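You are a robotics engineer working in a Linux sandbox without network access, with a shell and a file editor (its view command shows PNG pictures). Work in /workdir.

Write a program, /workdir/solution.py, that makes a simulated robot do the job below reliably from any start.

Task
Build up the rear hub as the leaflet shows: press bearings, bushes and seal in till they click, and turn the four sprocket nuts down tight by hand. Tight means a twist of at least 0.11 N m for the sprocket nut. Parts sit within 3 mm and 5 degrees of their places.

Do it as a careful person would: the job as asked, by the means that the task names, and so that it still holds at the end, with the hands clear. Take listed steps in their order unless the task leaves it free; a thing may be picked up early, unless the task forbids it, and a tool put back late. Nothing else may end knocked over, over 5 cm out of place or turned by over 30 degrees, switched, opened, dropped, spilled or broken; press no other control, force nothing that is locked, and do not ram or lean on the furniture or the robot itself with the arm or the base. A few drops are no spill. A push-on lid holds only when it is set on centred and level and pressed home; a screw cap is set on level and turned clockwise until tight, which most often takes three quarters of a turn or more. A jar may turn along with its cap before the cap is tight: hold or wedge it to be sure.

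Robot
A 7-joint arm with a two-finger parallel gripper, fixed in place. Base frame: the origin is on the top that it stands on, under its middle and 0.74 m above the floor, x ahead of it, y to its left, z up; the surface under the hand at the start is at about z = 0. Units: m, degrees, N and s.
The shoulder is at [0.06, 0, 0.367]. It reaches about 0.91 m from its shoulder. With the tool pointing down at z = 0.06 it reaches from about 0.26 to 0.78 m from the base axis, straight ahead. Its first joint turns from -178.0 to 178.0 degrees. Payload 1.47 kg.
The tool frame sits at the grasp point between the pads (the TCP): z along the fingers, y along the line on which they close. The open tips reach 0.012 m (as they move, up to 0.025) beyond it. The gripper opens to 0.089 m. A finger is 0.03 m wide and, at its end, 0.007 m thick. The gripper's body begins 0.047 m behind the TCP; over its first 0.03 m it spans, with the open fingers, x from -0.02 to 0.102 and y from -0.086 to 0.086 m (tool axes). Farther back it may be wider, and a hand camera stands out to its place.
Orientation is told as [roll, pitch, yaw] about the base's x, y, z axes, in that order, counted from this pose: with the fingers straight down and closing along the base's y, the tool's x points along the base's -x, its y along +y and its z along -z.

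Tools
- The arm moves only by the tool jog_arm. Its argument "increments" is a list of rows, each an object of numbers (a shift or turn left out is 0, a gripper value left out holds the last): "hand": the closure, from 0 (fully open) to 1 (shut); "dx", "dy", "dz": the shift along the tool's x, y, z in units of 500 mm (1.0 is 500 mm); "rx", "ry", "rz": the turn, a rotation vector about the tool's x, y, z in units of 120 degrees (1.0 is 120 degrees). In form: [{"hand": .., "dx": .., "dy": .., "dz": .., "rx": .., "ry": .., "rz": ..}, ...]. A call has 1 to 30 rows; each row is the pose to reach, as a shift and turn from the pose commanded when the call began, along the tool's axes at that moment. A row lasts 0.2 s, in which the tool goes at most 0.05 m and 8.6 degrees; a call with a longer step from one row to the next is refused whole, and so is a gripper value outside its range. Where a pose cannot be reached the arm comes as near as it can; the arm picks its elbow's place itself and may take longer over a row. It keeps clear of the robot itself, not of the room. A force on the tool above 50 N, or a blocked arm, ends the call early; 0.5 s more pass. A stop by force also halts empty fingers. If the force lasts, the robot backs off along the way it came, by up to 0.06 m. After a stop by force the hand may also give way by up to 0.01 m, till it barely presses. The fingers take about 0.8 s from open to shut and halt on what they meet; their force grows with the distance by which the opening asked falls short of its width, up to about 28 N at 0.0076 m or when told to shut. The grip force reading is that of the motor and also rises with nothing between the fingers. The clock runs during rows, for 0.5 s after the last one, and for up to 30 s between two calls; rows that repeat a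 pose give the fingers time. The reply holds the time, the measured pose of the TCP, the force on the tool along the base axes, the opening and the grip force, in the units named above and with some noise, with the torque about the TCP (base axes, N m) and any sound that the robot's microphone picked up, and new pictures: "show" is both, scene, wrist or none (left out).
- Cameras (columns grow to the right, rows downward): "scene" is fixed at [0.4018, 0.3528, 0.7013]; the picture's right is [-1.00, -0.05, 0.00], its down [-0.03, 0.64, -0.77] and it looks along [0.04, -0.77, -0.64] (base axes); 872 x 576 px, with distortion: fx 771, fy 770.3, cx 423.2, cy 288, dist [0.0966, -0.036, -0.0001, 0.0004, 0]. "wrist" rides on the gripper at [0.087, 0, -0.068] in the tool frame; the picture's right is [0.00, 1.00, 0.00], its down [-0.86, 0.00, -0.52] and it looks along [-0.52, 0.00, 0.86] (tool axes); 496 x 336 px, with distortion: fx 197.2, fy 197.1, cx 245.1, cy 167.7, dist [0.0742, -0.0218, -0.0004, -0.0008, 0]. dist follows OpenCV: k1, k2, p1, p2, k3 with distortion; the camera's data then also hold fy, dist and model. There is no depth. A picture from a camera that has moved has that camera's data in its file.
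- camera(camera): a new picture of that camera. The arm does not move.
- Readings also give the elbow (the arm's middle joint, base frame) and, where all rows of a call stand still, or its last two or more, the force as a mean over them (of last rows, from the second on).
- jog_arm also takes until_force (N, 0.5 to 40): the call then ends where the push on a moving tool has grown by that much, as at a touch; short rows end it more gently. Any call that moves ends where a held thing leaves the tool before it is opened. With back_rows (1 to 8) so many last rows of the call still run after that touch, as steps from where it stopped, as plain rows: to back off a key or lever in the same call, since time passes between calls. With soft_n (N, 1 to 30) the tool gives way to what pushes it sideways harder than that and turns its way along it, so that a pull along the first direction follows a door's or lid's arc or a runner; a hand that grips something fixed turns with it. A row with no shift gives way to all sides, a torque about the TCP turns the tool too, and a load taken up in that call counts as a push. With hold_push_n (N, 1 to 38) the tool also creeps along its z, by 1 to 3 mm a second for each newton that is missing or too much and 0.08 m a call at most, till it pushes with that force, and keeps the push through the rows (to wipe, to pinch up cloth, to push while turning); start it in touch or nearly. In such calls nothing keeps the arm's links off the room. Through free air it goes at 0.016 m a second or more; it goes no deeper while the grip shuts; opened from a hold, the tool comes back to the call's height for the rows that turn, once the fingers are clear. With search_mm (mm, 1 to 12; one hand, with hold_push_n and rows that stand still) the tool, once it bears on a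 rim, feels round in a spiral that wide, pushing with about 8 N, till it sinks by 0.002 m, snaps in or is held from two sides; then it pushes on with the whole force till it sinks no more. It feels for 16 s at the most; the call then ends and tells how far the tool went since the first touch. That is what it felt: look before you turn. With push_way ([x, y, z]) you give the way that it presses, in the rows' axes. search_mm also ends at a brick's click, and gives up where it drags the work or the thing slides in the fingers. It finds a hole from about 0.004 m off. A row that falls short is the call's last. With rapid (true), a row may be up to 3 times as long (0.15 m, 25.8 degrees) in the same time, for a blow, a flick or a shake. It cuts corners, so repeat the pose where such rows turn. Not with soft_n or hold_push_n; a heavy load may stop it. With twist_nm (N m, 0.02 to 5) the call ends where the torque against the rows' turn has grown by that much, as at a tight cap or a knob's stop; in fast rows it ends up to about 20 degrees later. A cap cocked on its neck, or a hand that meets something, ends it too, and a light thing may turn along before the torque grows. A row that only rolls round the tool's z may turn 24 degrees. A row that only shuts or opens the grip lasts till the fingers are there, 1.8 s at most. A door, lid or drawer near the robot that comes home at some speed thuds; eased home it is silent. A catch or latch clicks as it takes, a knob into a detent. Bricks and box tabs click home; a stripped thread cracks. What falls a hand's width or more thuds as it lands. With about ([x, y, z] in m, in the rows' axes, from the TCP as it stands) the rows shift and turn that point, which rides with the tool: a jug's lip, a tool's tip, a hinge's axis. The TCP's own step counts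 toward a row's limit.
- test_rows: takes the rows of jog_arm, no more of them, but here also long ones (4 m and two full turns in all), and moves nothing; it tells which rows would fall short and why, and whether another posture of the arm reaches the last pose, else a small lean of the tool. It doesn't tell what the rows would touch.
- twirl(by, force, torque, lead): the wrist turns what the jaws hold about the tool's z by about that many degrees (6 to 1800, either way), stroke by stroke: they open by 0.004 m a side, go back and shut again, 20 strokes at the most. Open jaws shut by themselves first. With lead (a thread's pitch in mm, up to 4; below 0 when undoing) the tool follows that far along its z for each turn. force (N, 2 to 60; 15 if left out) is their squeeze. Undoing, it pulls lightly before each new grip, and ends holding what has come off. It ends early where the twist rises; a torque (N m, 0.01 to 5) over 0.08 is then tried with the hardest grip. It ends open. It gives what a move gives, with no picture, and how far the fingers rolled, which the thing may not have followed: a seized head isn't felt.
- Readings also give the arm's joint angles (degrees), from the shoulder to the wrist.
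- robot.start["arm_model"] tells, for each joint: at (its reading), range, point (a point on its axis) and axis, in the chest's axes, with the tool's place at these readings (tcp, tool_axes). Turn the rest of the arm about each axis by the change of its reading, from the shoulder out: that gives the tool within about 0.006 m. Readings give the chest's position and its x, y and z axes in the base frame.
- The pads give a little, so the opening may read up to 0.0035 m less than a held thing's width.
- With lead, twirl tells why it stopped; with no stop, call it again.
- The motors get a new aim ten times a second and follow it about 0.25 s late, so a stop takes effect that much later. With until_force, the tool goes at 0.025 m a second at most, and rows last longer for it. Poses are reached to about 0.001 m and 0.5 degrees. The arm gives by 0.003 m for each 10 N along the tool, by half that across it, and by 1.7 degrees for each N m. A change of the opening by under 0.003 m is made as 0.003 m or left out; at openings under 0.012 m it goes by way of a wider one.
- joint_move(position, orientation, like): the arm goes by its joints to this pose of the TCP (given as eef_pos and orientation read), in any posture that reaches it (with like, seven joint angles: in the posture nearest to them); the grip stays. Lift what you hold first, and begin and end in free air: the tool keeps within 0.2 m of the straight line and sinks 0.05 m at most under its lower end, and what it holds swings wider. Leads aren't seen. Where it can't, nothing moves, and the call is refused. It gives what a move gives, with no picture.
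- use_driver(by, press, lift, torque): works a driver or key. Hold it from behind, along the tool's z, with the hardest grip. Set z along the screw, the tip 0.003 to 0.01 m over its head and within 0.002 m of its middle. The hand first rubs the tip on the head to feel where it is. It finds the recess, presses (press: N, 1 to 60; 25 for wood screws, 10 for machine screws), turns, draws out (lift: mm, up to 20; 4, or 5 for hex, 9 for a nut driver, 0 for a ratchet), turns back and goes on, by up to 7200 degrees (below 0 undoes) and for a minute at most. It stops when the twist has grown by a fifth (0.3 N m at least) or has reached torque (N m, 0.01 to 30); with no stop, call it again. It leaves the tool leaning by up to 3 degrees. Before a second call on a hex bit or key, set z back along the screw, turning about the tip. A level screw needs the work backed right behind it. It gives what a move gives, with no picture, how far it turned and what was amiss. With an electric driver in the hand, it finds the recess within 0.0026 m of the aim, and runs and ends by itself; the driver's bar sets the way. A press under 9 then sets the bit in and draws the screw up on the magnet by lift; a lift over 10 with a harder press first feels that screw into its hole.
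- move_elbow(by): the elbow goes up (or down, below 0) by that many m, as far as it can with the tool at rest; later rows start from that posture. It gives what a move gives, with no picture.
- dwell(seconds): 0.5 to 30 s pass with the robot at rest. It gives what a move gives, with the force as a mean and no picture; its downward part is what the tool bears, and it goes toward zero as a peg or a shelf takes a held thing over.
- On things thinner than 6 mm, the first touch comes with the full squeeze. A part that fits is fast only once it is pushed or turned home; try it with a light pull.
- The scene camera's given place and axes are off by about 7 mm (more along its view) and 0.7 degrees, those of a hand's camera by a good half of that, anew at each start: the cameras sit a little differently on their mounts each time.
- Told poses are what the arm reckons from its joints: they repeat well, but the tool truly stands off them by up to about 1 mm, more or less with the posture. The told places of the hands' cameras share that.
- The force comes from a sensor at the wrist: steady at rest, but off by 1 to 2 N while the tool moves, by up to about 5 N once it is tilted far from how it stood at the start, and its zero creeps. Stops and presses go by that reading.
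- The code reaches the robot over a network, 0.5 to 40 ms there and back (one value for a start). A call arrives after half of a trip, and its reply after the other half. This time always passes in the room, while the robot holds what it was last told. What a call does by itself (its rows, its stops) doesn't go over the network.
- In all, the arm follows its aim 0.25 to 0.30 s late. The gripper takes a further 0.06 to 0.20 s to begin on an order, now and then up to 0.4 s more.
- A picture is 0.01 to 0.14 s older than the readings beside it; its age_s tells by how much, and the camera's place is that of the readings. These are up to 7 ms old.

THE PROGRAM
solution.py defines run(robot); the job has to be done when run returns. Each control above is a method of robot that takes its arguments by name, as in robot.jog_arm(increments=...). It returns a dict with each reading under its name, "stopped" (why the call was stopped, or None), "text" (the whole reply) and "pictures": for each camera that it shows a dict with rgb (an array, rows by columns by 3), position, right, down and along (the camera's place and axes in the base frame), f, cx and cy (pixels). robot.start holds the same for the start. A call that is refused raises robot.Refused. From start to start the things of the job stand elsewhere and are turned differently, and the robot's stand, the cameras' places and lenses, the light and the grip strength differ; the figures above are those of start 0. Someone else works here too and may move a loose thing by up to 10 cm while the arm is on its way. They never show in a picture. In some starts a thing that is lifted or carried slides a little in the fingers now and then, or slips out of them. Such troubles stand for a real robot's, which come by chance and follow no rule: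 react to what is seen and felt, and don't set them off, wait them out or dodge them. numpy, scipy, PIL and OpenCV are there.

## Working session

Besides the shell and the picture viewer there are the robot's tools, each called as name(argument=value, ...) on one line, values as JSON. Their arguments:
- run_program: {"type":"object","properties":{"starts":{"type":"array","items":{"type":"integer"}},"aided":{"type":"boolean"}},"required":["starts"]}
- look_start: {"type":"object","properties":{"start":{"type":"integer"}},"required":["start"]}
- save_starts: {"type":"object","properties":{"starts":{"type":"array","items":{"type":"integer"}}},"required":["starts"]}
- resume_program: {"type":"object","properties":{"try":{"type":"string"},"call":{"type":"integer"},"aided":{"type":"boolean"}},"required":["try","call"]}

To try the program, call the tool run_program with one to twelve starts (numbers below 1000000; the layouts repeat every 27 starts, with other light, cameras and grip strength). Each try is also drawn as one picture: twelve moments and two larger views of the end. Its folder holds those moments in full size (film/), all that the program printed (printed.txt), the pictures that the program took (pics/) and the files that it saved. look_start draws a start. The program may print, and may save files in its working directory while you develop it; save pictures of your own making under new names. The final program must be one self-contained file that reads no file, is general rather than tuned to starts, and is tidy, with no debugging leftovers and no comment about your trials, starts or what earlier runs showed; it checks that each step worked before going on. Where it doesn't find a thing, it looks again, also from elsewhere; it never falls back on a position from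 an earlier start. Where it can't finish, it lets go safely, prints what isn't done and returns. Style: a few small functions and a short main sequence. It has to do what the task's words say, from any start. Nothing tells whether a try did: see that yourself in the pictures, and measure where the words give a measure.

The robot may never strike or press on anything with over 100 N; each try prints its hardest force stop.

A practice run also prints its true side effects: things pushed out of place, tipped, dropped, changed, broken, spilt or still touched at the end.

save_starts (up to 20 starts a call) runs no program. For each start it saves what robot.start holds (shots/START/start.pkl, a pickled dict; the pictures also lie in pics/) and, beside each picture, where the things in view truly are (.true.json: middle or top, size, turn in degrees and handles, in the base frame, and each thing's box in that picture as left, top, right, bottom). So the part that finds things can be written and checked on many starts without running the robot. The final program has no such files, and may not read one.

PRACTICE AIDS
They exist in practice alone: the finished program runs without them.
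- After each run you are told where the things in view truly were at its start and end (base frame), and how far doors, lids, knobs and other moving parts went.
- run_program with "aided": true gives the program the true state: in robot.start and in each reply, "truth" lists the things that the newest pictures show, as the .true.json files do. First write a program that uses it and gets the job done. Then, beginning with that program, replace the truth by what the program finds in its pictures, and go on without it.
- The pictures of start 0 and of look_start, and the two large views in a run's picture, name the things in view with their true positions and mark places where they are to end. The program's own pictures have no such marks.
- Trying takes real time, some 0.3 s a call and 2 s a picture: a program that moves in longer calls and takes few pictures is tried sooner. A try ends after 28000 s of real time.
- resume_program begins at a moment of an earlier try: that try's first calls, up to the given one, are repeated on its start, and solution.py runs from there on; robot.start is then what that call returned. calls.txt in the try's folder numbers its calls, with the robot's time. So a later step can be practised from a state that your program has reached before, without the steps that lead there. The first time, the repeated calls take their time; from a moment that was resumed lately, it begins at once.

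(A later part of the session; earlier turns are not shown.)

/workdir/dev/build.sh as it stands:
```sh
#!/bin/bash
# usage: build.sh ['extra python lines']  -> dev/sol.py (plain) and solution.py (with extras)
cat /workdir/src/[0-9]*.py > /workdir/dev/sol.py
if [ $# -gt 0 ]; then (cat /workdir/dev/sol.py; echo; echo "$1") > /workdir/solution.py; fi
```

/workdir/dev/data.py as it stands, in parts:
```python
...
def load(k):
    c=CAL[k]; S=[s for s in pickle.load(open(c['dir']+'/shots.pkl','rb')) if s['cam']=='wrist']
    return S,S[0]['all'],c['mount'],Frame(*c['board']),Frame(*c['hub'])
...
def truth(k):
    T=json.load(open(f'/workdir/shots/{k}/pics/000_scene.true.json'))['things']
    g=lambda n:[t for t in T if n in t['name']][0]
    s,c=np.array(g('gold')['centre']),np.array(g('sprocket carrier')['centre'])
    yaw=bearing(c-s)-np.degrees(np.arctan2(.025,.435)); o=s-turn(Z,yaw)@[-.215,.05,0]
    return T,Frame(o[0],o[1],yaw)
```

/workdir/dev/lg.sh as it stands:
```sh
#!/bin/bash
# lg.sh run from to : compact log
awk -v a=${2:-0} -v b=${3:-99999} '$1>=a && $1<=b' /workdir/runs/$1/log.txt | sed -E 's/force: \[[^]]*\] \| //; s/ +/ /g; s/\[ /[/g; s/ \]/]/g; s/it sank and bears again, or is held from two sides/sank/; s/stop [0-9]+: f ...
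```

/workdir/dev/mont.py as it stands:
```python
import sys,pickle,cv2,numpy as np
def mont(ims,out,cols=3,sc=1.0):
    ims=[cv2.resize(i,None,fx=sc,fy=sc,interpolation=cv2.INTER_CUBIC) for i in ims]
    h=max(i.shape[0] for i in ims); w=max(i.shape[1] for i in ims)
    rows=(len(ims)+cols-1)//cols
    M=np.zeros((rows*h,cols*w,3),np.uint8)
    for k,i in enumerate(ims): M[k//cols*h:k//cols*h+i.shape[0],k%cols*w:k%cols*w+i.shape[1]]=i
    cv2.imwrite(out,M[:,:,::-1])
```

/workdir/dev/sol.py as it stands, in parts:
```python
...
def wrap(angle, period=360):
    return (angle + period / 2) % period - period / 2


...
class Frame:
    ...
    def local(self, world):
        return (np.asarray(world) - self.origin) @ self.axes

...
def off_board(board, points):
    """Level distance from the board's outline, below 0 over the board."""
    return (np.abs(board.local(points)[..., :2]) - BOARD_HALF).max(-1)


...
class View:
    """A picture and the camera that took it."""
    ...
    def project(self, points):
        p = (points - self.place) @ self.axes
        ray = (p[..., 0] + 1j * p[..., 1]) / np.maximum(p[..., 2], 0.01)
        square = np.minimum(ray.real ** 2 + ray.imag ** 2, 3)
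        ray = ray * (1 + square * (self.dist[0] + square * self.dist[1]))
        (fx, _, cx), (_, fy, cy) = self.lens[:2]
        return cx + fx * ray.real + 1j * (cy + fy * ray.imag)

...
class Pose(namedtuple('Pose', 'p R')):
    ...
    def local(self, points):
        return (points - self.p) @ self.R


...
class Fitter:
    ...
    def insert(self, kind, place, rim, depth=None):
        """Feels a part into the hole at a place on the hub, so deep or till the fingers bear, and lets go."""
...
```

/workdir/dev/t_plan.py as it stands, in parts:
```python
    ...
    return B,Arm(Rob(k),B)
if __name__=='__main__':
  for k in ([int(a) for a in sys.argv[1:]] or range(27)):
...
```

```bash
cd /workdir; ls runs | tail -12; for s in 0 12; do echo "=== $s"; grep -n "==" runs/016_start$s/log.txt | tail -3; done; tail -n 32 runs/016_start0/log.txt | sed -E 's/ +/ /g' | cut -c1-330
```

```text
013_start7
013_start9
014_start9
015_start10
015_start19
015_start7
016_start0
016_start1
016_start12
016_start4
016_start7
016_start9
=== 0
48: 151.5 == 3 drive bush call 80
59: 193.8 == 4 drive bush call 101
75: 246.2 == 5 drive bush call 130
=== 12
18:  32.3 == 0 spacer tube call 23
26:  83.3 == 1 orange bearing call 38
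 203.2 closed drive bush short 0.001 w 0.0245 27.9 [-0.1, -0.1, 0.1]
 208.9 stood down [ 0.3194 -0.3099 0.018 ] short -0.0003 w 0.0245
 212.2 grasp [0. 0. 0.0249] facing -0.0 tilt 0.0 0.0376 None
 215.0 refit 1 drive bush [ 0.3194 -0.3097 0.028 ] tilt 0 to 0 score 1.36 [0. 0.25 0. ] [true e bush off [ 1.4 -0.7 -0. ] tilt 0 yaw 48.0]
 215.0 centred [true e bush off [ 1.8 -0.9 -0. ] tilt 0 yaw 48.0]
 219.8 closed drive bush short 0.0006 w 0.0245 27.7 [0.0, -0.2, 0.2]
 224.5 confirm hub 0.7577 [-1.6019 -0.0384 0.6392] yaw -21.8367 [true ar hub off [ 0.8 -1.1 -56. ] tilt 0 yaw -112.0]
 231.4 lowered drive bush bottom -2.2979 force: [0.1, -1.0, 0.5] | stop 13: force
 235.0 searched sunk 10.1979 [-0.0472 -0.8125] force: [0.1, -0.6, 0.4] | went: [-0.0003, -0.0006, -0.0079] | stop 2: it sank and bears again, or is held from two sides
 241.9 touch off 1.0249 force: [-0.1, 0.0, 0.3] | stop 11: force
 244.7 HEARD snap
 244.7 press 34 0.0948 force: [-0.2, 0.4, 1.0] | heard: snap | stop 11: force
 246.2 == 5 drive bush call 130
 252.2 refit 2 drive bush [ 0.3652 -0.1576 0.0123] tilt 90 to 40 score 0.95 [0.75 0.75 0. ] [true e bush off [ 1.2 -0.6 0.3] tilt 90 yaw 127.0]
 252.2 grasp [-0.003 0. 0.0219] facing 67.3105 tilt -30.0 0.0376 50
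 257.0 refit 1 drive bush [ 0.3654 -0.1571 0.0123] tilt 90 to 38 score 1.20 [0.25 0.5 0. ] [true e bush off [ 1.4 -0.1 0.3] tilt 90 yaw 127.0]
 257.0 refit 3 drive bush [ 0.3652 -0.1573 0.0123] tilt 90 to 38 score 1.04 [-0.25 -0.25 0. ] [true e bush off [ 1.2 -0.3 0.3] tilt 90 yaw 127.0]
 262.3 closed drive bush short 0.0003 w 0.0252 27.9 [-0.3, 0.3, 0.0]
 264.8 refused it found no way there; nothing moved [ 0.3309 -0.3004 0.12 ] [-23.0329 27.403 -3.7557 126.4106 -50.1172 62.6713 152.103 ]
 265.8 refused it found no way there; nothing moved [ 0.3309 -0.3004 0.16 ] [-22.8606 21.2821 -3.4448 127.5458 -48.4605 66.3457 148.3292]
 274.4 stood down [ 0.3194 -0.3099 0.018 ] short -0.0004 w 0.0248
 277.0 grasp [0. 0. 0.0249] facing -0.0 tilt 0.0 0.0376 None
 283.7 refit 1 drive bush [ 0.3209 -0.3102 0.028 ] tilt 0 to 0 score 1.35 [ 1.5 -0.25 0. ] [true e bush off [ 0.9 -1.2 -0. ] tilt 180 yaw -50.0]
 283.7 centred [true e bush off [ 1.1 -1. -0. ] tilt 180 yaw -50.0]
 288.6 closed drive bush short 0.0005 w 0.0236 27.3 [-0.3, 0.0, 0.0]
 292.9 confirm hub 0.6836 [ 0.0294 -0.1303 0.0705] yaw -21.7661 [true ar hub off [ 0.8 -1.2 -56. ] tilt 0 yaw -112.0]
 297.9 lowered drive bush bottom -2.9235 force: [-0.3, -0.2, -0.1]
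 305.2 searched sunk 10.2235 [-0.6731 -0.0837] force: [0.0, -1.0, 0.5] | went: [-0.0009, 0.0001, 0.0] | stop 2: it sank and bears again, or is held from two sides
 312.8 touch off -0.2751 force: [-0.4, 0.2, 0.4] | stop 14: force
 315.6 press 34 0.0947 force: [-0.6, 0.3, 1.3] | stop 11: force
 318.5 press 38 0.0946 force: [-1.2, 2.0, 3.8] | stop 11: force
 321.5 press 40 0.0946 force: [-1.6, 3.0, 4.9] | stop 11: force
```

```bash
cd /workdir; grep -n "HEARD" runs/016_start0/log.txt; echo; sed -n '/== 1 /,$p' runs/016_start12/log.txt | sed -E 's/ +/ /g' | cut -c1-330
```

```text
35: 116.0 HEARD snap
46: 150.6 HEARD snap
57: 193.1 HEARD snap
73: 244.7 HEARD snap

 83.3 == 1 orange bearing call 38
 83.3 grasp [0. 0. 0.0214] facing 0.0 tilt 0.0 0.053 None
 88.2 refit 1 orange bearing [ 0.672 -0.0916 0.024 ] tilt 0 to 0 score 0.35 [0.25 0. 0. ] [true earing off [-0. 1.4 0. ] tilt 0 yaw 1.0]
 88.2 centred [true earing off [0.6 1.2 0. ] tilt 0 yaw 1.0]
 93.5 closed orange bearing short 0.0004 w 0.0399 27.7 [0.3, 0.1, 0.5]
 97.7 confirm hub 0.7273 [ 0.0459 -0.052 0.0056] yaw -6.0848 [true ar hub off [ -0.5 0.5 -56. ] tilt 0 yaw -96.0]
 103.0 lowered orange bearing bottom -2.0785 force: [-0.2, 0.1, -0.1] | stop 13: force
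 120.3 searched sunk 2.9785 [-0.6629 -0.6808] force: [-2.1, 1.9, 2.1] | went: [-0.0009, -0.0006, 0.0001]
 126.4 touch off 8.0249 force: [-0.2, 0.0, 0.2] | stop 6: force
 131.5 closed orange bearing short 0.0008 w 0.0 20.3 [-0.2, -0.2, 0.1]
 134.2 AGAIN the fingers missed the orange bearing
 144.9 blue bearing [ 0.7467 -0.0894 0.025 ] tilt 0 to 0 score 0.48
 144.9 dust seal [ 0.8641 -0.0763 0.022 ] tilt 0 to 0 score 0.73
 144.9 axle collar [ 0.5534 -0.2215 0.014 ] tilt 90 to 96 score 1.07
 144.9 sprocket nut [ 0.3429 -0.2198 0.0055] tilt 0 to 0 score 1.32
 144.9 drive bush [ 0.7096 -0.2149 0.01 ] tilt 0 to 0 score 1.14
 144.9 drive bush [ 0.8427 -0.2365 0.01 ] tilt 0 to 0 score 1.11
 144.9 sprocket nut [ 0.5055 -0.212 0.0092] tilt 90 to 89 score 0.45
 144.9 drive bush [ 0.6045 -0.2478 0.01 ] tilt 0 to 0 score 1.00
 144.9 drive bush [ 0.7306 -0.1612 0.028 ] tilt 0 to 0 score 1.31
 144.9 sprocket nut [ 0.4111 -0.1902 0.0235] tilt 0 to 0 score 0.68
 144.9 sprocket nut [ 0.2735 -0.1637 0.0235] tilt 0 to 0 score 0.78
 171.6 blue bearing [ 0.7469 -0.0899 0.025 ] tilt 0 to 0 score 0.48
 171.6 dust seal [ 0.8643 -0.0762 0.022 ] tilt 0 to 0 score 0.71
 171.6 axle collar [ 0.5532 -0.2217 0.014 ] tilt 90 to 94 score 1.07
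 171.6 axle collar [0.4249 0.1557 0.014 ] tilt 90 to 105 score 1.33
 171.6 axle collar [0.415 0.1953 0.014 ] tilt 90 to 16 score 0.95
 171.6 drive bush [ 0.7096 -0.2154 0.01 ] tilt 0 to 0 score 1.18
 171.6 drive bush [ 0.8424 -0.2369 0.01 ] tilt 0 to 0 score 1.13
 171.6 sprocket nut [ 0.3427 -0.2199 0.0055] tilt 0 to 0 score 1.12
 171.6 drive bush [ 0.7306 -0.1615 0.028 ] tilt 0 to 0 score 1.54
 171.6 sprocket nut [ 0.4109 -0.1901 0.0235] tilt 0 to 0 score 0.95
 171.6 axle collar [0.8112 0.2202 0.014 ] tilt 90 to 154 score 1.04
 171.6 sprocket nut [ 0.5036 -0.212 0.0092] tilt 90 to 90 score 0.47
 171.6 axle collar [0.7907 0.2128 0.014 ] tilt 90 to 100 score 0.41
 171.6 drive bush [ 0.605 -0.2485 0.01 ] tilt 0 to 0 score 0.98
 171.6 axle collar [0.7502 0.2074 0.014 ] tilt 90 to 105 score 0.36
 171.6 sprocket nut [ 0.2735 -0.1637 0.0235] tilt 0 to 0 score 0.78
```

```bash
cd /workdir; grep -n "tilt 1[78]" runs/01*/log.txt | sed -E 's/ +/ /g' | cut -c1-230; echo; grep -h "touch off" runs/016*/log.txt | sed -E 's/ +/ /g' | cut -c1-60 | head -60; ls runs/016_start0 runs/016_start0/*/ | head -60
```

```text
runs/016_start0/log.txt:85: 283.7 refit 1 drive bush [ 0.3209 -0.3102 0.028 ] tilt 0 to 0 score 1.35 [ 1.5 -0.25 0. ] [true e bush off [ 0.9 -1.2 -0. ] tilt 180 yaw -50.0]
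runs/016_start0/log.txt:86: 283.7 centred [true e bush off [ 1.1 -1. -0. ] tilt 180 yaw -50.0]

 113.3 touch off 1.0249 force: [-0.1, 0.2, 0.8] | stop 14: f
 147.9 touch off 1.0249 force: [0.0, 0.0, 0.6] | stop 13: fo
 190.6 touch off 0.9249 force: [-0.1, 0.1, 0.5] | stop 13: f
 241.9 touch off 1.0249 force: [-0.1, 0.0, 0.3] | stop 11: f
 312.8 touch off -0.2751 force: [-0.4, 0.2, 0.4] | stop 14: 
 100.4 touch off 2.2249 force: [-0.2, 0.1, 0.5] | stop 12: f
 136.2 touch off 2.1249 force: [0.0, 0.1, 0.5] | stop 11: fo
 182.5 touch off 2.3249 force: [0.1, 0.1, 1.6] | stop 10: fo
 214.2 touch off 2.1249 force: [-0.3, 0.1, 0.4] | stop 10: f
 275.7 touch off 2.1249 force: [-0.1, 0.0, 1.0] | stop 12: f
 387.4 touch off 2.2249 force: [-0.1, 0.3, 1.6] | stop 24: f
 466.8 touch off 2.5166 force: [-0.1, 0.1, 1.0] | stop 13: f
 126.4 touch off 8.0249 force: [-0.2, 0.0, 0.2] | stop 6: fo
 143.0 touch off 1.6249 force: [-0.2, 0.2, 0.6] | stop 12: f
 179.1 touch off 1.4249 force: [0.1, 0.0, 0.4] | stop 11: fo
 214.9 touch off 1.5249 force: [-0.4, 0.2, 0.3] | stop 12: f
 257.4 touch off 1.4249 force: [-0.1, -0.1, 0.6] | stop 11: 
 314.3 touch off 1.4249 force: [-0.3, 0.1, 0.5] | stop 11: f
 373.0 touch off 1.5249 force: [-0.2, 0.1, 0.2] | stop 25: f
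 410.2 touch off 1.8166 force: [-0.3, 0.1, 0.2] | stop 15: f
 102.9 touch off 1.5249 force: [0.4, 0.1, 0.7] | stop 13: fo
 135.3 touch off 1.6249 force: [-0.1, 0.1, 0.5] | stop 12: f
 172.3 touch off 1.5249 force: [0.4, 0.2, 0.5] | stop 12: fo
 219.1 touch off 1.5249 force: [0.2, 0.4, 0.7] | stop 10: fo
 285.7 touch off 1.5249 force: [0.0, 0.0, 0.3] | stop 12: fo
 359.9 touch off 1.6249 force: [0.1, 0.3, 0.6] | stop 20: fo
 415.4 touch off 1.811 force: [0.2, 0.1, 0.3] | stop 15: for
 100.2 touch off 1.8249 force: [0.5, 0.3, 0.2] | stop 11: fo
 137.1 touch off 1.5249 force: [0.2, 0.3, 0.7] | stop 12: fo
 169.6 touch off 1.6249 force: [0.1, 0.4, 0.6] | stop 12: fo
 208.1 touch off 1.6249 force: [0.1, 0.2, 0.5] | stop 11: fo
 270.6 touch off 1.7249 force: [0.3, 0.1, 0.5] | stop 6: for
 331.2 touch off 1.8249 force: [0.3, 0.2, 0.4] | stop 25: fo
 386.4 touch off 2.0074 force: [0.8, 0.5, 0.2] | stop 16: fo
runs/016_start0:
calls.txt
film
film.png
log.txt
pics
printed.txt
shots.pkl
solution.py
state0.pkl
state1.pkl
state2.pkl
state3.pkl
state4.pkl
state5.pkl

runs/016_start0/film/:
00_0s.png
01_21s.png
02_47s.png
03_77s.png
04_95s.png
05_113s.png
06_137s.png
07_163s.png
08_193s.png
09_231s.png
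10_276s.png
11_323s.png

runs/016_start0/pics/:
000_scene.json
000_scene.png
000_wrist.json
000_wrist.png
004_wrist.json
004_wrist.png
006_wrist.json
006_wrist.png
009_wrist.json
009_wrist.png
011_wrist.json
011_wrist.png
014_wrist.json
014_wrist.png
016_wrist.json
016_wrist.png
018_wrist.json
018_wrist.png
020_wrist.json
020_wrist.png
023_wrist.json
023_wrist.png
025_wrist.json
025_wrist.png
027_wrist.json
027_wrist.png
031_wrist.json
031_wrist.png
040_wrist.json
```

```bash
cd /workdir; cat runs/016_start0/printed.txt; tail -n 32 runs/016_start0/calls.txt | cut -c1-220
```

```text
Stopped: the drive bush does not click. Not done: drive bush, carrier, blue bearing, dust seal, sprocket, sprocket nut, sprocket nut, sprocket nut, sprocket nut, axle collar
140 262.3 s jog_arm
141 263.9 s jog_arm
142 264.8 s joint_move
143 265.8 s joint_move
144 266.8 s joint_move
145 271.2 s joint_move
146 272.4 s joint_move
147 274.4 s jog_arm
148 275.5 s jog_arm
149 277.0 s jog_arm
150 279.0 s jog_arm
151 280.0 s joint_move
152 283.7 s joint_move
153 283.8 s camera
154 287.2 s jog_arm
155 288.6 s jog_arm
156 290.1 s jog_arm
157 291.1 s joint_move
158 292.9 s joint_move
159 292.9 s camera
160 294.7 s jog_arm
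161 297.9 s jog_arm
162 305.2 s jog_arm
163 306.6 s jog_arm
164 307.3 s jog_arm
165 308.7 s jog_arm
166 309.4 s jog_arm
167 312.8 s jog_arm
168 315.6 s jog_arm
169 318.5 s jog_arm
170 321.5 s jog_arm
171 322.6 s jog_arm
```

```bash
cd /workdir; ls runs/016_start0/pics/*.png | tr '\n' ' '; cat > dev/crop.py <<'E'
import sys,pickle,numpy as np,cv2
sys.path.insert(0,'/workdir/dev')
from sol import *
def shots(run):
    f=open('/workdir/runs/%s/shots.pkl'%run,'rb'); out=[]
    while True:
        try: out.append(pickle.load(f))
        except EOFError: return out
def crops(run,name,maxd=0.2,size=28,zoom=7):
    out=[]
    for s in shots(run):
        v=View(s)
        for t in s['truth']:
            if name in t['name']:
                c=np.array(t['centre']); d=np.linalg.norm(c-v.place); px=v.project(c)
                x,y=int(px.real),int(px.imag)
                if d<maxd and size<x<496-size and size<y<336-size and c[2]<0.05:
                    im=cv2.resize(np.uint8(s['rgb'])[y-size:y+size,x-size:x+size],None,fx=zoom*.6,fy=zoom*.6,interpolation=cv2.INTER_CUBIC)
                    im=np.uint8(255*(im/255)**0.6)
                    cv2.putText(im,'%.0fs t%s y%s'%(s['time'],t['tilt'],t['yaw']),(2,14),0,0.5,(255,255,0),1)
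                    out.append(im)
    return out
def sheet(ims,path,n=6):
    ims=ims+[np.zeros_like(ims[0])]*(-len(ims)%n)
    cv2.imwrite(path,np.vstack([np.hstack(ims[i:i+n]) for i in range(0,len(ims),n)])[...,::-1])
if __name__=='__main__':
    sheet(crops(sys.argv[1],sys.argv[2],float(sys.argv[3]))[:24],'/workdir/dev/o.png')
E
dev/build.sh; python dev/crop.py 016_start0 bush 0.2
```

```text
runs/016_start0/pics/000_scene.png runs/016_start0/pics/000_wrist.png runs/016_start0/pics/004_wrist.png runs/016_start0/pics/006_wrist.png runs/016_start0/pics/009_wrist.png runs/016_start0/pics/011_wrist.png runs/016_start0/pics/014_wrist.png runs/016_start0/pics/016_wrist.png runs/016_start0/pics/018_wrist.png runs/016_start0/pics/020_wrist.png runs/016_start0/pics/023_wrist.png runs/016_start0/pics/025_wrist.png runs/016_start0/pics/027_wrist.png runs/016_start0/pics/031_wrist.png runs/016_start0/pics/040_wrist.png runs/016_start0/pics/053_wrist.png runs/016_start0/pics/061_wrist.png runs/016_start0/pics/080_wrist.png runs/016_start0/pics/087_wrist.png runs/016_start0/pics/105_wrist.png runs/016_start0/pics/112_wrist.png runs/016_start0/pics/128_wrist.png runs/016_start0/pics/139_wrist.png runs/016_start0/pics/146_wrist.png runs/016_start0/pics/161_wrist.png runs/016_start0/pics/163_wrist.png runs/016_start0/pics/166_wrist.png runs/016_start0/pics/185_wrist.png runs/016_start0/pics/192_wrist.png 
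```

View /workdir/dev/o.png

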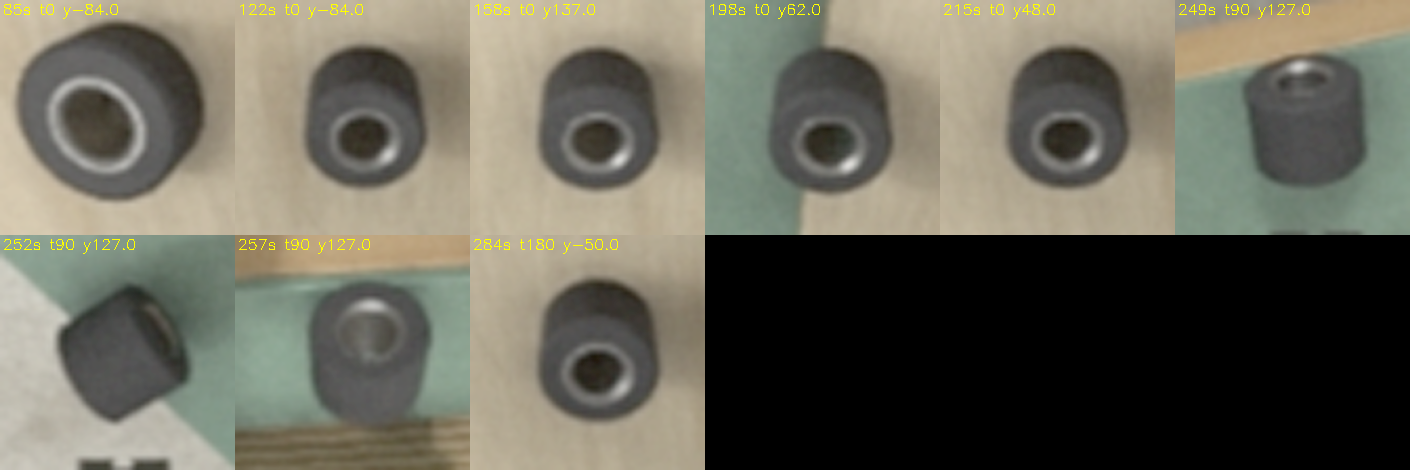

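```bash
cd /workdir; ls shots | head -50 | tr '\n' ' '; ls shots/0 shots/0/pics; python - <<'E'
import json,glob
d=json.load(open(glob.glob('/workdir/shots/0/pics/*scene*.true.json')[0]))
print(type(d)); 
for t in (d if isinstance(d,list) else d.get('things',d)): print(t)
E
```

```text
0 1 10 11 12 13 14 15 16 17 18 19 2 20 21 22 23 24 25 26 27 28 29 3 30 31 32 33 34 35 36 37 38 39 4 5 6 7 8 9 shots/0:
pics
start.pkl

shots/0/pics:
000_scene.json
000_scene.png
000_scene.true.json
000_wrist.json
000_wrist.png
000_wrist.true.json
<class 'dict'>
{'name': 'rear hub', 'centre': [0.275, -0.494, 0.056], 'size': [0.156, 0.156, 0.075], 'yaw': -112.0, 'tilt': 0, 'foot_top_z': [0.018, 0.093], 'box': [484, 197, 604, 303]}
{'name': 'dark spacer tube', 'centre': [0.454, -0.332, 0.043], 'size': [0.022, 0.022, 0.05], 'yaw': 173.0, 'tilt': 0, 'foot_top_z': [0.018, 0.068], 'box': [395, 309, 413, 350]}
{'name': 'sprocket carrier', 'centre': [0.132, -0.341, 0.043], 'size': [0.128, 0.128, 0.049], 'yaw': 137.0, 'tilt': 0, 'foot_top_z': [0.018, 0.067], 'box': [615, 289, 729, 378]}
{'name': 'short axle collar', 'centre': [0.577, -0.412, 0.012], 'size': [0.028, 0.028, 0.024], 'yaw': 92.0, 'tilt': 0, 'foot_top_z': [0.0, 0.024], 'box': [305, 289, 328, 316]}
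{'name': 'gold chain sprocket', 'centre': [0.468, -0.618, 0.035], 'size': [0.151, 0.151, 0.006], 'yaw': 137.0, 'tilt': 0, 'foot_top_z': [0.032, 0.038], 'box': [357, 173, 459, 235]}
{'name': 'orange wheel bearing', 'centre': [0.287, -0.314, 0.024], 'size': [0.04, 0.039, 0.012], 'yaw': 137.0, 'tilt': 0, 'foot_top_z': [0.018, 0.03], 'box': [524, 342, 558, 372]}
{'name': 'rubber drive bush', 'centre': [0.36, -0.327, 0.028], 'size': [0.025, 0.024, 0.02], 'yaw': -84.0, 'tilt': 0, 'foot_top_z': [0.018, 0.038], 'box': [470, 333, 491, 357]}
{'name': 'rubber drive bush', 'centre': [0.311, -0.244, 0.028], 'size': [0.025, 0.024, 0.02], 'yaw': 137.0, 'tilt': 0, 'foot_top_z': [0.018, 0.038], 'box': [513, 385, 536, 412]}
{'name': 'rubber drive bush', 'centre': [0.364, -0.157, 0.012], 'size': [0.025, 0.024, 0.02], 'yaw': 127.0, 'tilt': 90, 'foot_top_z': [0.0, 0.024], 'box': [463, 453, 491, 483]}
{'name': 'rubber drive bush', 'centre': [0.251, -0.133, 0.028], 'size': [0.025, 0.024, 0.02], 'yaw': 62.0, 'tilt': 0, 'foot_top_z': [0.018, 0.038], 'box': [575, 467, 603, 498]}
{'name': 'blue carrier bearing', 'centre': [0.232, -0.263, 0.025], 'size': [0.047, 0.046, 0.014], 'yaw': 137.0, 'tilt': 0, 'foot_top_z': [0.018, 0.032], 'box': [571, 371, 614, 409]}
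{'name': 'brown dust seal', 'centre': [0.14, -0.169, 0.015], 'size': [0.047, 0.046, 0.008], 'yaw': 94.0, 'tilt': 33, 'foot_top_z': [-0.006, 0.037], 'box': [669, 444, 711, 490]}
{'name': 'sprocket nut', 'centre': [0.623, -0.54, 0.024], 'size': [0.017, 0.02, 0.011], 'yaw': 137.0, 'tilt': 0, 'foot_top_z': [0.018, 0.029], 'box': [292, 230, 305, 244]}
{'name': 'sprocket nut', 'centre': [0.595, -0.474, 0.024], 'size': [0.017, 0.02, 0.011], 'yaw': -40.0, 'tilt': 0, 'foot_top_z': [0.018, 0.029], 'box': [303, 259, 317, 273]}
{'name': 'sprocket nut', 'centre': [0.539, -0.463, 0.024], 'size': [0.017, 0.02, 0.011], 'yaw': 137.0, 'tilt': 0, 'foot_top_z': [0.018, 0.029], 'box': [343, 265, 357, 280]}
{'name': 'sprocket nut', 'centre': [0.502, -0.447, 0.024], 'size': [0.017, 0.02, 0.011], 'yaw': 94.0, 'tilt': 0, 'foot_top_z': [0.018, 0.029], 'box': [368, 273, 383, 288]}
```

```bash
cd /workdir; cat dev/data.py; ls dev; ls runs | head -50 | tr '\n' ' '
```

```text
import sys; sys.path.insert(0,'/workdir/dev')
from sol import *
import pickle,json,time,glob
from mont import mont
CAL=pickle.load(open('/workdir/dev/cal.pkl','rb'))
NAMES={'dark spacer tube':TUBE,'short axle collar':COLLAR,'orange wheel bearing':ORANGE,'rubber drive bush':BUSH,'blue carrier bearing':BLUE,'brown dust seal':SEAL,'sprocket nut':NUT}
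def load(k):
    c=CAL[k]; S=[s for s in pickle.load(open(c['dir']+'/shots.pkl','rb')) if s['cam']=='wrist']
    return S,S[0]['all'],c['mount'],Frame(*c['board']),Frame(*c['hub'])
def drum(c,r,z0,z1): return np.concatenate([at_height(c,z)+r*heading(np.arange(0,360,15)) for z in (z0,z1)])
def hid(v,s,T):
    g=lambda n:[t for t in T if n in t['name']][0]['centre']
    H=[s['p']+f@s['R'].T for f in finger_shape(s['width'])]
    H=[f[i:i+30] for f in H for i in range(0,len(f)-15,15)]
    H+=[drum(g('rear hub'),.08,.018,.093),drum(g('sprocket carrier'),.066,.018,.06),drum(g('gold'),.082,.018,.038),grid([-.14,.14],[-.12,.22],[.06,.1]),drum([.02,0.02,0],.135,0,.06),s['p']+block(.03,.045,[.045,.06])@s['R'].T]
    return grown(np.any([hull_mask(v,h) for h in H],0),2)
def tilt_of(p): return np.degrees(np.arccos(min(1,abs(p.axis[2]))))
def crop(v,c,part=None,txt='',n=50,sc=3):
    u=v.project(np.array(c)); im=cv2.getRectSubPix(v.rgb.astype(np.uint8),(n,n),(u.real,u.imag)); im=cv2.resize(im,None,fx=sc,fy=sc,interpolation=cv2.INTER_CUBIC)
    if part is not None:
        o,f,b,fs=rims(part.kind,part.centre[None],part.axis[None],v.place)
        for L in (o,f,b) if fs[0] else (o,):
            for q in (v.project(L[0])-u)*sc+(n*sc-1)/2*(1+1j): cv2.circle(im,(int(round(q.real)),int(round(q.imag))),1,(255,0,255),-1)
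    cv2.putText(im,txt,(2,12),0,0.42,(255,255,0),1); return im
def truth(k):
    T=json.load(open(f'/workdir/shots/{k}/pics/000_scene.true.json'))['things']
    g=lambda n:[t for t in T if n in t['name']][0]
    s,c=np.array(g('gold')['centre']),np.array(g('sprocket carrier')['centre'])
    yaw=bearing(c-s)-np.degrees(np.arctan2(.025,.435)); o=s-turn(Z,yaw)@[-.215,.05,0]
    return T,Frame(o[0],o[1],yaw)
base.py
build.sh
cal.pkl
crop.py
data.py
ex1.py
ex2.py
ex3.py
ex4.py
ex5.py
fitgeo.py
kin.py
lg.sh
mont.py
o.png
old_collect.py
sol.py
t_board.py
t_cal.py
t_near.py
t_parts.py
t_plan.py
t_why.py
t_why2.py
topv.py
tr1.py
tr2.py
002_start1 004_start9 005_start9 006_start9 007_start1 007_start2 007_start3 007_start5 008_start9 009_start9 010_start9 011_start0 011_start10 011_start11 011_start12 011_start13 011_start17 011_start18 011_start20 011_start29 011_start4 011_start6 011_start8 012_start7 012_start9 013_start10 013_start19 013_start7 013_start9 014_start9 015_start10 015_start19 015_start7 016_start0 016_start1 016_start12 016_start4 016_start7 016_start9 
```

```bash
cd /workdir; cat > dev/t_lie.py <<'E'
from data import *
for k in range(27):
    T,B=truth(k)
    for t in T:
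        if t['tilt']>2:
            c=B.local(t['centre'])
            print(k,t['name'][-8:],'u %.3f v %.3f off %.3f'%(c[0],c[1],off_board(B,np.array(t['centre']))),'tilt',t['tilt'],'yaw rel board %.0f'%wrap(t['yaw']-B.yaw))
E
cd dev; python t_lie.py; python - <<'E'
import pickle
s=pickle.load(open('/workdir/shots/0/start.pkl','rb'))
print(s.keys()); print(s['text'][:1500])
E
```

```text
0 ive bush u 0.174 v -0.218 off 0.058 tilt 90 yaw rel board -10
0 ust seal u 0.331 v -0.057 off 0.011 tilt 33 yaw rel board -43
1 e collar u -0.015 v -0.178 off 0.018 tilt 90 yaw rel board -179
1 ust seal u 0.326 v 0.006 off 0.006 tilt 44 yaw rel board 165
2 ive bush u 0.199 v -0.175 off 0.016 tilt 32 yaw rel board 84
2 ive bush u 0.361 v -0.116 off 0.042 tilt 90 yaw rel board 166
3 e collar u -0.107 v -0.188 off 0.028 tilt 90 yaw rel board -4
3 ive bush u 0.103 v -0.178 off 0.018 tilt 90 yaw rel board 179
3 cket nut u -0.191 v -0.166 off 0.006 tilt 90 yaw rel board -178
4 cer tube u 0.143 v -0.195 off 0.035 tilt 90 yaw rel board -1
4 e collar u -0.112 v -0.188 off 0.028 tilt 90 yaw rel board 176
5 ive bush u 0.344 v -0.149 off 0.024 tilt 90 yaw rel board -88
5 ust seal u 0.328 v -0.003 off 0.008 tilt 39 yaw rel board -93
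6 e collar u 0.131 v -0.195 off 0.035 tilt 90 yaw rel board -175
6 ive bush u 0.335 v -0.151 off 0.015 tilt 26 yaw rel board 78
6 ust seal u 0.333 v -0.015 off 0.013 tilt 31 yaw rel board -150
8 ive bush u 0.141 v -0.212 off 0.052 tilt 90 yaw rel board -46
8 ive bush u 0.212 v -0.202 off 0.042 tilt 180 yaw rel board -36
10 ive bush u 0.190 v -0.184 off 0.024 tilt 90 yaw rel board 1
10 cket nut u -0.027 v -0.190 off 0.030 tilt 180 yaw rel board -137
11 e collar u -0.098 v -0.193 off 0.033 tilt 90 yaw rel board 178
11 ust seal u 0.328 v -0.036 off 0.008 tilt 39 yaw rel board -46
11 cket nut u -0.239 v -0.167 off 0.007 tilt 90 yaw rel board 178
11 cket nut u -0.011 v -0.194 off 0.034 tilt 180 yaw rel board -97
12 e collar u 0.004 v -0.177 off 0.017 tilt 90 yaw rel board 4
12 ive bush u 0.054 v -0.204 off 0.044 tilt 180 yaw rel board 146
12 ive bush u 0.292 v -0.199 off 0.039 tilt 180 yaw rel board -52
12 cket nut u -0.046 v -0.166 off 0.006 tilt 90 yaw rel board -179
13 ust seal u 0.332 v -0.002 off 0.012 tilt 33 yaw rel board -45
13 cket nut u -0.260 v -0.167 off 0.007 tilt 90 yaw rel board 177
14 e collar u 0.040 v -0.178 off 0.018 tilt 90 yaw rel board 0
16 ive bush u 0.328 v -0.168 off 0.008 tilt 90 yaw rel board -119
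17 cket nut u -0.265 v -0.167 off 0.007 tilt 90 yaw rel board -39
17 cket nut u -0.149 v -0.194 off 0.034 tilt 180 yaw rel board -63
18 e collar u -0.167 v -0.195 off 0.035 tilt 90 yaw rel board 1
18 ust seal u 0.325 v -0.058 off 0.005 tilt 46 yaw rel board -127
19 e collar u -0.195 v -0.188 off 0.028 tilt 90 yaw rel board 0
20 e collar u 0.168 v -0.185 off 0.025 tilt 90 yaw rel board 2
20 ive bush u 0.259 v -0.199 off 0.039 tilt 180 yaw rel board 178
20 cket nut u -0.135 v -0.169 off 0.009 tilt 90 yaw rel board -176
21 cket nut u -0.135 v -0.166 off 0.006 tilt 90 yaw rel board 179
22 ive bush u 0.172 v -0.216 off 0.057 tilt 90 yaw rel board -44
23 e collar u 0.144 v -0.195 off 0.035 tilt 90 yaw rel board 179
23 cket nut u -0.176 v -0.188 off 0.028 tilt 180 yaw rel board 34
24 ive bush u 0.239 v -0.184 off 0.024 tilt 90 yaw rel board -3
24 cket nut u -0.204 v -0.189 off 0.029 tilt 180 yaw rel board 151
24 cket nut u -0.158 v -0.194 off 0.034 tilt 180 yaw rel board -160
26 cket nut u -0.202 v -0.188 off 0.028 tilt 180 yaw rel board 146
dict_keys(['stopped', 'text', 'time', 'eef_pos', 'orientation', 'force', 'moment', 'width', 'finger_force', 'joint angles', 'elbow', 'chest position', 'chest axes', 'pictures', 'arm_model'])
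time: 0.0
eef_pos: [0.2827, -0.2784, 0.3614]
orientation: [0.0, 0.0, 0.1]
force: [0.0, 0.0, 0.0]
moment: [0.0, 0.0, 0.0]
width: 0.0887
finger_force: 0.0
joint angles: [-56.7, -23.3, 4.6, 133.9, 1.9, 69.3, 126.8]
elbow: [0.0261, 0.059, 0.657]
chest position: [0.0, 0.0001, 0.3669]
chest axes: [[1.0, 0.0004, 0.0], [-0.0004, 1.0, 0.0], [0.0, 0.0, 1.0]]
```

```bash
cd /workdir; for s in 9 7 0 1 4 12; do echo "== $s"; grep -hE "lowered|searched|mounted" runs/016_start$s/log.txt | sed -E 's/force: \[[^]]*\] \| //; s/ +/ /g; s/it sank and bears again, or is held from two sides/sank/; s/stop ([0-9]+): force/F\1/; s/lowered //; s/searched //' | awk '/bottom|mounted/{printf "\n%s",$0; next}{printf "  ->%s",$0}' | cut -c1-200; echo; done
```

```text
== 9

 55.0 spacer tube bottom -2.9672 force: [-0.1, 0.1, -0.6]  -> 65.6 sunk 37.4672 [-1.4391 -0.7894] went: [-0.0018, -0.0008, 0.0001] | stop 2: sank
 88.4 orange bearing bottom -2.6091 force: [0.1, 0.2, -0.8]  -> 93.1 sunk 2.7091 [-0.9374 0.2464] went: [-0.0012, 0.0001, 0.0001] | stop 2: sank
 123.8 drive bush bottom -3.1009 force: [0.2, 0.4, -0.2]  -> 130.2 sunk 9.4009 [-1.4311 0.0041] went: [-0.0016, 0.0, 0.0] | stop 2: sank
 159.0 drive bush bottom -2.2208 F13  -> 162.5 sunk 9.4208 [-0.7238 -0.0739] went: [-0.0007, 0.0007, -0.0074] | stop 2: sank
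 193.6 drive bush bottom -2.8154 force: [0.1, 0.2, 0.0]  -> 201.2 sunk 9.2154 [-1.1704 -0.0426] went: [-0.0012, 0.0003, 0.0001] | stop 2: sank
 245.7 drive bush bottom -2.6009 force: [0.4, 0.2, -0.3]  -> 263.9 sunk 9.5009 [-0.6464 -0.0629] went: [-0.0004, 0.0001, 0.0]
 291.8 mounted carrier [-0.3152 0.0628 -0.5 ] F10
 314.7 blue bearing bottom -2.0679 F13  -> 321.4 sunk 4.2679 [-0.8414 1.247 ] went: [-0.0009, 0.0016, -0.0018] | stop 2: sank
 372.1 dust seal bottom -2.695 force: [0.7, -0.2, 1.2]  -> 378.2 sunk 3.595 [ 0.083 -0.4621] went: [0.0, 0.0003, 0.0] | stop 2: sank

== 7

 54.6 spacer tube bottom -2.858 force: [-0.2, 0.0, -0.6]  -> 65.3 sunk 37.358 [-1.4923 1.0021] went: [-0.0018, 0.0013, 0.0002] | stop 2: sank
 89.5 orange bearing bottom -1.4683 F13  -> 95.7 sunk 2.8683 [-0.6828 -0.152 ] went: [-0.0008, 0.0001, -0.0014] | stop 2: sank
 124.7 drive bush bottom -1.6039 F12  -> 128.6 sunk 9.5039 [-0.9581 0.1405] went: [-0.0011, 0.0004, -0.008] | stop 2: sank
 158.4 drive bush bottom -2.9208 force: [0.0, 0.1, -0.2]  -> 165.5 sunk 9.7208 [ 0.3895 -0.0225] went: [-0.0001, 0.0001, 0.0] | stop 2: sank
 194.2 drive bush bottom -2.7885 force: [0.1, -0.2, 0.1]  -> 212.3 sunk 9.3885 [-1.0104 1.399 ] went: [-0.0014, 0.0019, 0.0]
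 260.5 drive bush bottom -3.2039 force: [0.0, -0.3, 0.2]  -> 278.7 sunk 9.6039 [-2.9203 5.4969] went: [-0.0031, 0.0057, 0.0001]
 305.9 mounted carrier [-0.5126 0.5252 11.6 ] F9  -> 309.7 [-1.1126 0.8252 0.1 ] went: [-0.0014, 0.0012, -0.0129] | stop 2: sank
 333.0 blue bearing bottom -2.6679 force: [0.3, -0.1, -1.1]  -> 350.4 sunk 4.2679 [-1.7206 0.5516] went: [-0.002, 0.0008, 0.0003]
 402.4 dust seal bottom -2.3679 F14  -> 407.8 sunk 3.5679 [ 0.0481 -0.7959] went: [-0.0002, -0.0001, -0.0007] | stop 2: sank

== 0

 59.1 spacer tube bottom -2.7599 force: [0.0, 0.2, -0.6]  -> 77.3 sunk 37.6599 [0.0061 1.0288] went: [0.0001, 0.0014, 0.0003] | stop 2: sank
 99.8 orange bearing bottom -1.2683 F13  -> 105.8 sunk 3.4683 [-0.7435 0.3103] went: [-0.0007, 0.0007, 0.0001] | stop 2: sank
 136.9 drive bush bottom -2.1235 F13  -> 140.5 sunk 10.1235 [ 0.7446 -0.6316] went: [0.0005, -0.0006, -0.0079] | stop 2: sank
 172.6 drive bush bottom -3.0235 force: [0.0, -0.2, -0.1]  -> 183.2 sunk 10.0235 [-1.1105 -0.7851] went: [-0.0014, 0.0, 0.0] | stop 2: sank
 231.4 drive bush bottom -2.2979 F13  -> 235.0 sunk 10.1979 [-0.0472 -0.8125] went: [-0.0003, -0.0006, -0.0079] | stop 2: sank
 297.9 drive bush bottom -2.9235 force: [-0.3, -0.2, -0.1]  -> 305.2 sunk 10.2235 [-0.6731 -0.0837] went: [-0.0009, 0.0001, 0.0] | stop 2: sank

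== 1

 54.7 spacer tube bottom -2.5599 force: [0.2, 0.1, -0.3]  -> 66.4 sunk 36.8599 [-2.7041 0.2057] went: [-0.0026, 0.0004, 0.0002] | stop 2: sank
 88.8 orange bearing bottom -2.1785 F13  -> 93.1 sunk 2.2785 [-0.8957 -0.595 ] went: [-0.0006, -0.0006, 0.0] | stop 2: sank
 122.9 drive bush bottom -2.7235 force: [0.0, -0.1, -0.1]  -> 129.2 sunk 8.9235 [-0.801 -0.7066] went: [-0.0009, -0.0003, 0.0001] | stop 2: sank
 158.2 drive bush bottom -2.8235 force: [-0.3, 0.0, 0.0]  -> 175.6 sunk 8.5235 [-2.1239 0.9702] went: [-0.0019, 0.0014, 0.0003] | stop 2: sank
 204.0 drive bush bottom -2.4917 force: [-0.3, 0.2, 0.5]  -> 207.3 sunk 8.8917 [-0.4885 0.6747] went: [-0.0005, 0.0006, -0.0061] | stop 2: sank
 262.8 drive bush bottom -2.4235 force: [-0.2, 0.3, 0.3]  -> 268.8 sunk 8.8235 [-0.8442 0.4413] went: [-0.001, 0.0005, 0.0] | stop 2: sank
 310.0 mounted carrier [-0.6534 0.2995 -0.2 ] F10
 373.4 blue bearing bottom -3.0085 force: [-0.1, 0.1, -0.9]  -> 377.8 sunk 3.8085 [-0.4451 -0.7512] went: [-0.0006, -0.0005, 0.0] | stop 2: sank
 442.0 dust seal bottom -2.4619 F14  -> 459.2 sunk 2.8619 [-0.9015 -0.3493] went: [-0.0008, 0.0, -0.0002]

== 4

 94.3 spacer tube bottom -2.5737 force: [-0.1, 0.1, -0.5]  -> 105.2 sunk 37.5737 [-1.4451 0.8138] went: [-0.0018, 0.0007, 0.0003] | stop 2: sank
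 130.0 orange bearing bottom -2.1683 F13  -> 135.8 sunk 2.7683 [-0.3039 0.0357] went: [-0.0005, -0.0001, -0.0006] | stop 2: sank
 165.3 drive bush bottom -2.7009 force: [-0.2, 0.0, -0.3]  -> 172.1 sunk 9.6009 [0.0309 0.8213] went: [-0.0006, 0.001, 0.0001] | stop 2: sank
 200.8 drive bush bottom -2.7885 force: [-0.2, 0.0, -0.3]  -> 207.6 sunk 9.5885 [-0.4997 -0.6763] went: [-0.0006, -0.0003, 0.0002] | stop 2: sank
 236.3 drive bush bottom -3.2009 force: [0.1, 0.0, 0.0]  -> 250.6 sunk 9.5009 [ 0.0554 -0.8347] went: [-0.0002, -0.0006, 0.0001] | stop 2: sank
 300.1 drive bush bottom -2.6885 force: [0.3, -0.2, -0.2]  -> 307.4 sunk 9.6885 [-0.3914 -0.1374] went: [-0.0007, 0.0, 0.0001] | stop 2: sank
 335.9 mounted carrier [-0.0595 0.23 0.2 ] F10
 358.0 blue bearing bottom -2.5679 force: [-0.2, 0.2, -1.1]  -> 362.9 sunk 4.5679 [-0.3034 -0.1641] went: [-0.0006, -0.0001, 0.0002] | stop 2: sank
 396.6 dust seal bottom -2.2619 F13  -> 402.4 sunk 3.6619 [0.4699 0.9039] went: [0.0001, 0.001, 0.0] | stop 2: sank
 431.9 mounted sprocket [ 0.1064 -0.1223 8. ] F8  -> 449.9 [0.3064 1.3777 7.8 ] went: [0.0004, 0.0018, -0.0001]  -> 467.6 [0.4064 1.8777 7.9 ] went: [0.0, 0.0016, -0.0001]  -> 485.2 [0.5064 1.7777 8. 

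== 12

 58.3 spacer tube bottom -3.4672 force: [-0.2, 0.1, -0.6]  -> 80.8 sunk 37.9737 [-2.117 0.5672] went: [-0.0022, 0.0008, 0.0]
 103.0 orange bearing bottom -2.0785 F13  -> 120.3 sunk 2.9785 [-0.6629 -0.6808] went: [-0.0009, -0.0006, 0.0001]
```

```bash
cd /workdir; grep -E "confirm hub|locate hub|AGAIN|== |lost" runs/016_start4/log.txt | sed -E 's/ +/ /g' | cut -c1-150; W=250 dev/lg.sh 016_start4 420 600
```

```text
 35.2 == 0 spacer tube call 23
 89.7 confirm hub 0.7314 [-0.2106 0.0347 -0.0196] yaw 45.0384 [true ar hub off [ -0.9 0.3 -56. ] tilt 0 yaw -45.0]
 107.5 == 1 orange bearing call 58
 123.8 confirm hub 0.7839 [ 0.1588 -0.3219 -0.0109] yaw 45.0275 [true ar hub off [ -0.7 -0. -56. ] tilt 0 yaw -45.0]
 146.0 == 2 drive bush call 79
 160.3 confirm hub 0.7697 [-0.1176 0.2143 -0.0047] yaw 45.0228 [true ar hub off [ -0.8 0.2 -56. ] tilt 0 yaw -45.0]
 182.2 == 3 drive bush call 100
 195.8 confirm hub 0.7729 [ 0.4134 0.092 -0.0303] yaw 44.9925 [true ar hub off [ -0.4 0.3 -56. ] tilt 0 yaw -45.0]
 218.1 == 4 drive bush call 119
 231.3 confirm hub 0.7888 [-0.1989 0.264 0.0659] yaw 45.0584 [true ar hub off [ -0.6 0.5 -56. ] tilt 0 yaw -45.0]
 260.7 == 5 drive bush call 137
 294.3 confirm hub 0.7592 [ 0.1907 -0.2392 -0.1357] yaw 44.9227 [true ar hub off [ -0.4 0.3 -56. ] tilt 0 yaw -45.0]
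 317.5 == 6 carrier call 168
 320.1 confirm hub 0.7943 [ 0.0099 -0.0732 0.0974] yaw 45.0202 [true ar hub off [ -0.4 0.2 -56. ] tilt 0 yaw -45.0]
 338.1 == 7 blue bearing call 182
 352.6 confirm hub 0.8452 [-0.498 -0.4581 0.0318] yaw 45.052 [true ar hub off [ -0.9 -0.2 -56. ] tilt 0 yaw -45.0]
 376.4 == 8 dust seal call 202
 391.0 confirm hub 0.8418 [-0.1733 0.232 0.0189] yaw 45.0708 [true ar hub off [ -1.1 -0. -56. ] tilt 0 yaw -45.0]
 413.3 == 9 sprocket call 220
 415.7 confirm hub 0.7471 [ 0.3547 0.4976 -0.333 ] yaw 44.7378 [true ar hub off [ -0.7 0.5 -56. ] tilt 0 yaw -45.0]
 423.4 closed sprocket short 0.0003 w 0.0499 27.8 [0.4, -0.6, 3.7]
 431.9 mounted sprocket [0.1064 -0.1223 8.] F
 449.9 searched [0.3064 1.3777 7.8] went: [0.0004, 0.0018, -0.0001]
 467.6 searched [0.4064 1.8777 7.9] went: [0.0, 0.0016, -0.0001]
 485.2 searched [0.5064 1.7777 8.] went: [0.0, 0.002, -0.0001]
```

```bash
cd /workdir; W=250 dev/lg.sh 016_start4 413 440; tail -n 22 runs/016_start4/calls.txt | tr '\n' ';'; ls runs/016_start4/film
```

```text
 413.3 == 9 sprocket call 220
 415.7 confirm hub 0.7471 [0.3547 0.4976 -0.333] yaw 44.7378 [true ar hub off [-0.7 0.5 -56.] tilt 0 yaw -45.0]
 419.2 confirm sprocket 0.8681 [0.1203 -0.1499 -0.0334] yaw 314.9678 [true rocket off [-1. 0. -35.] tilt 0 yaw -45.0]
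 423.4 closed sprocket short 0.0003 w 0.0499 27.8 [0.4, -0.6, 3.7]
 431.9 mounted sprocket [0.1064 -0.1223 8.] F
219 413.3 s jog_arm;220 414.9 s jog_arm;221 415.7 s joint_move;222 415.7 s camera;223 416.8 s jog_arm;224 419.2 s joint_move;225 419.3 s camera;226 422.1 s jog_arm;227 423.4 s jog_arm;228 424.2 s jog_arm;229 425.2 s jog_arm;230 426.6 s jog_arm;231 427.5 s joint_move;232 429.8 s joint_move;233 431.9 s jog_arm;234 432.7 s jog_arm;235 449.9 s jog_arm;236 450.7 s jog_arm;237 467.6 s jog_arm;238 468.4 s jog_arm;239 485.2 s jog_arm;240 486.4 s jog_arm;00_0s.png
01_31s.png
02_55s.png
03_79s.png
04_111s.png
05_143s.png
06_172s.png
07_221s.png
08_278s.png
09_346s.png
10_406s.png
11_486s.png
```

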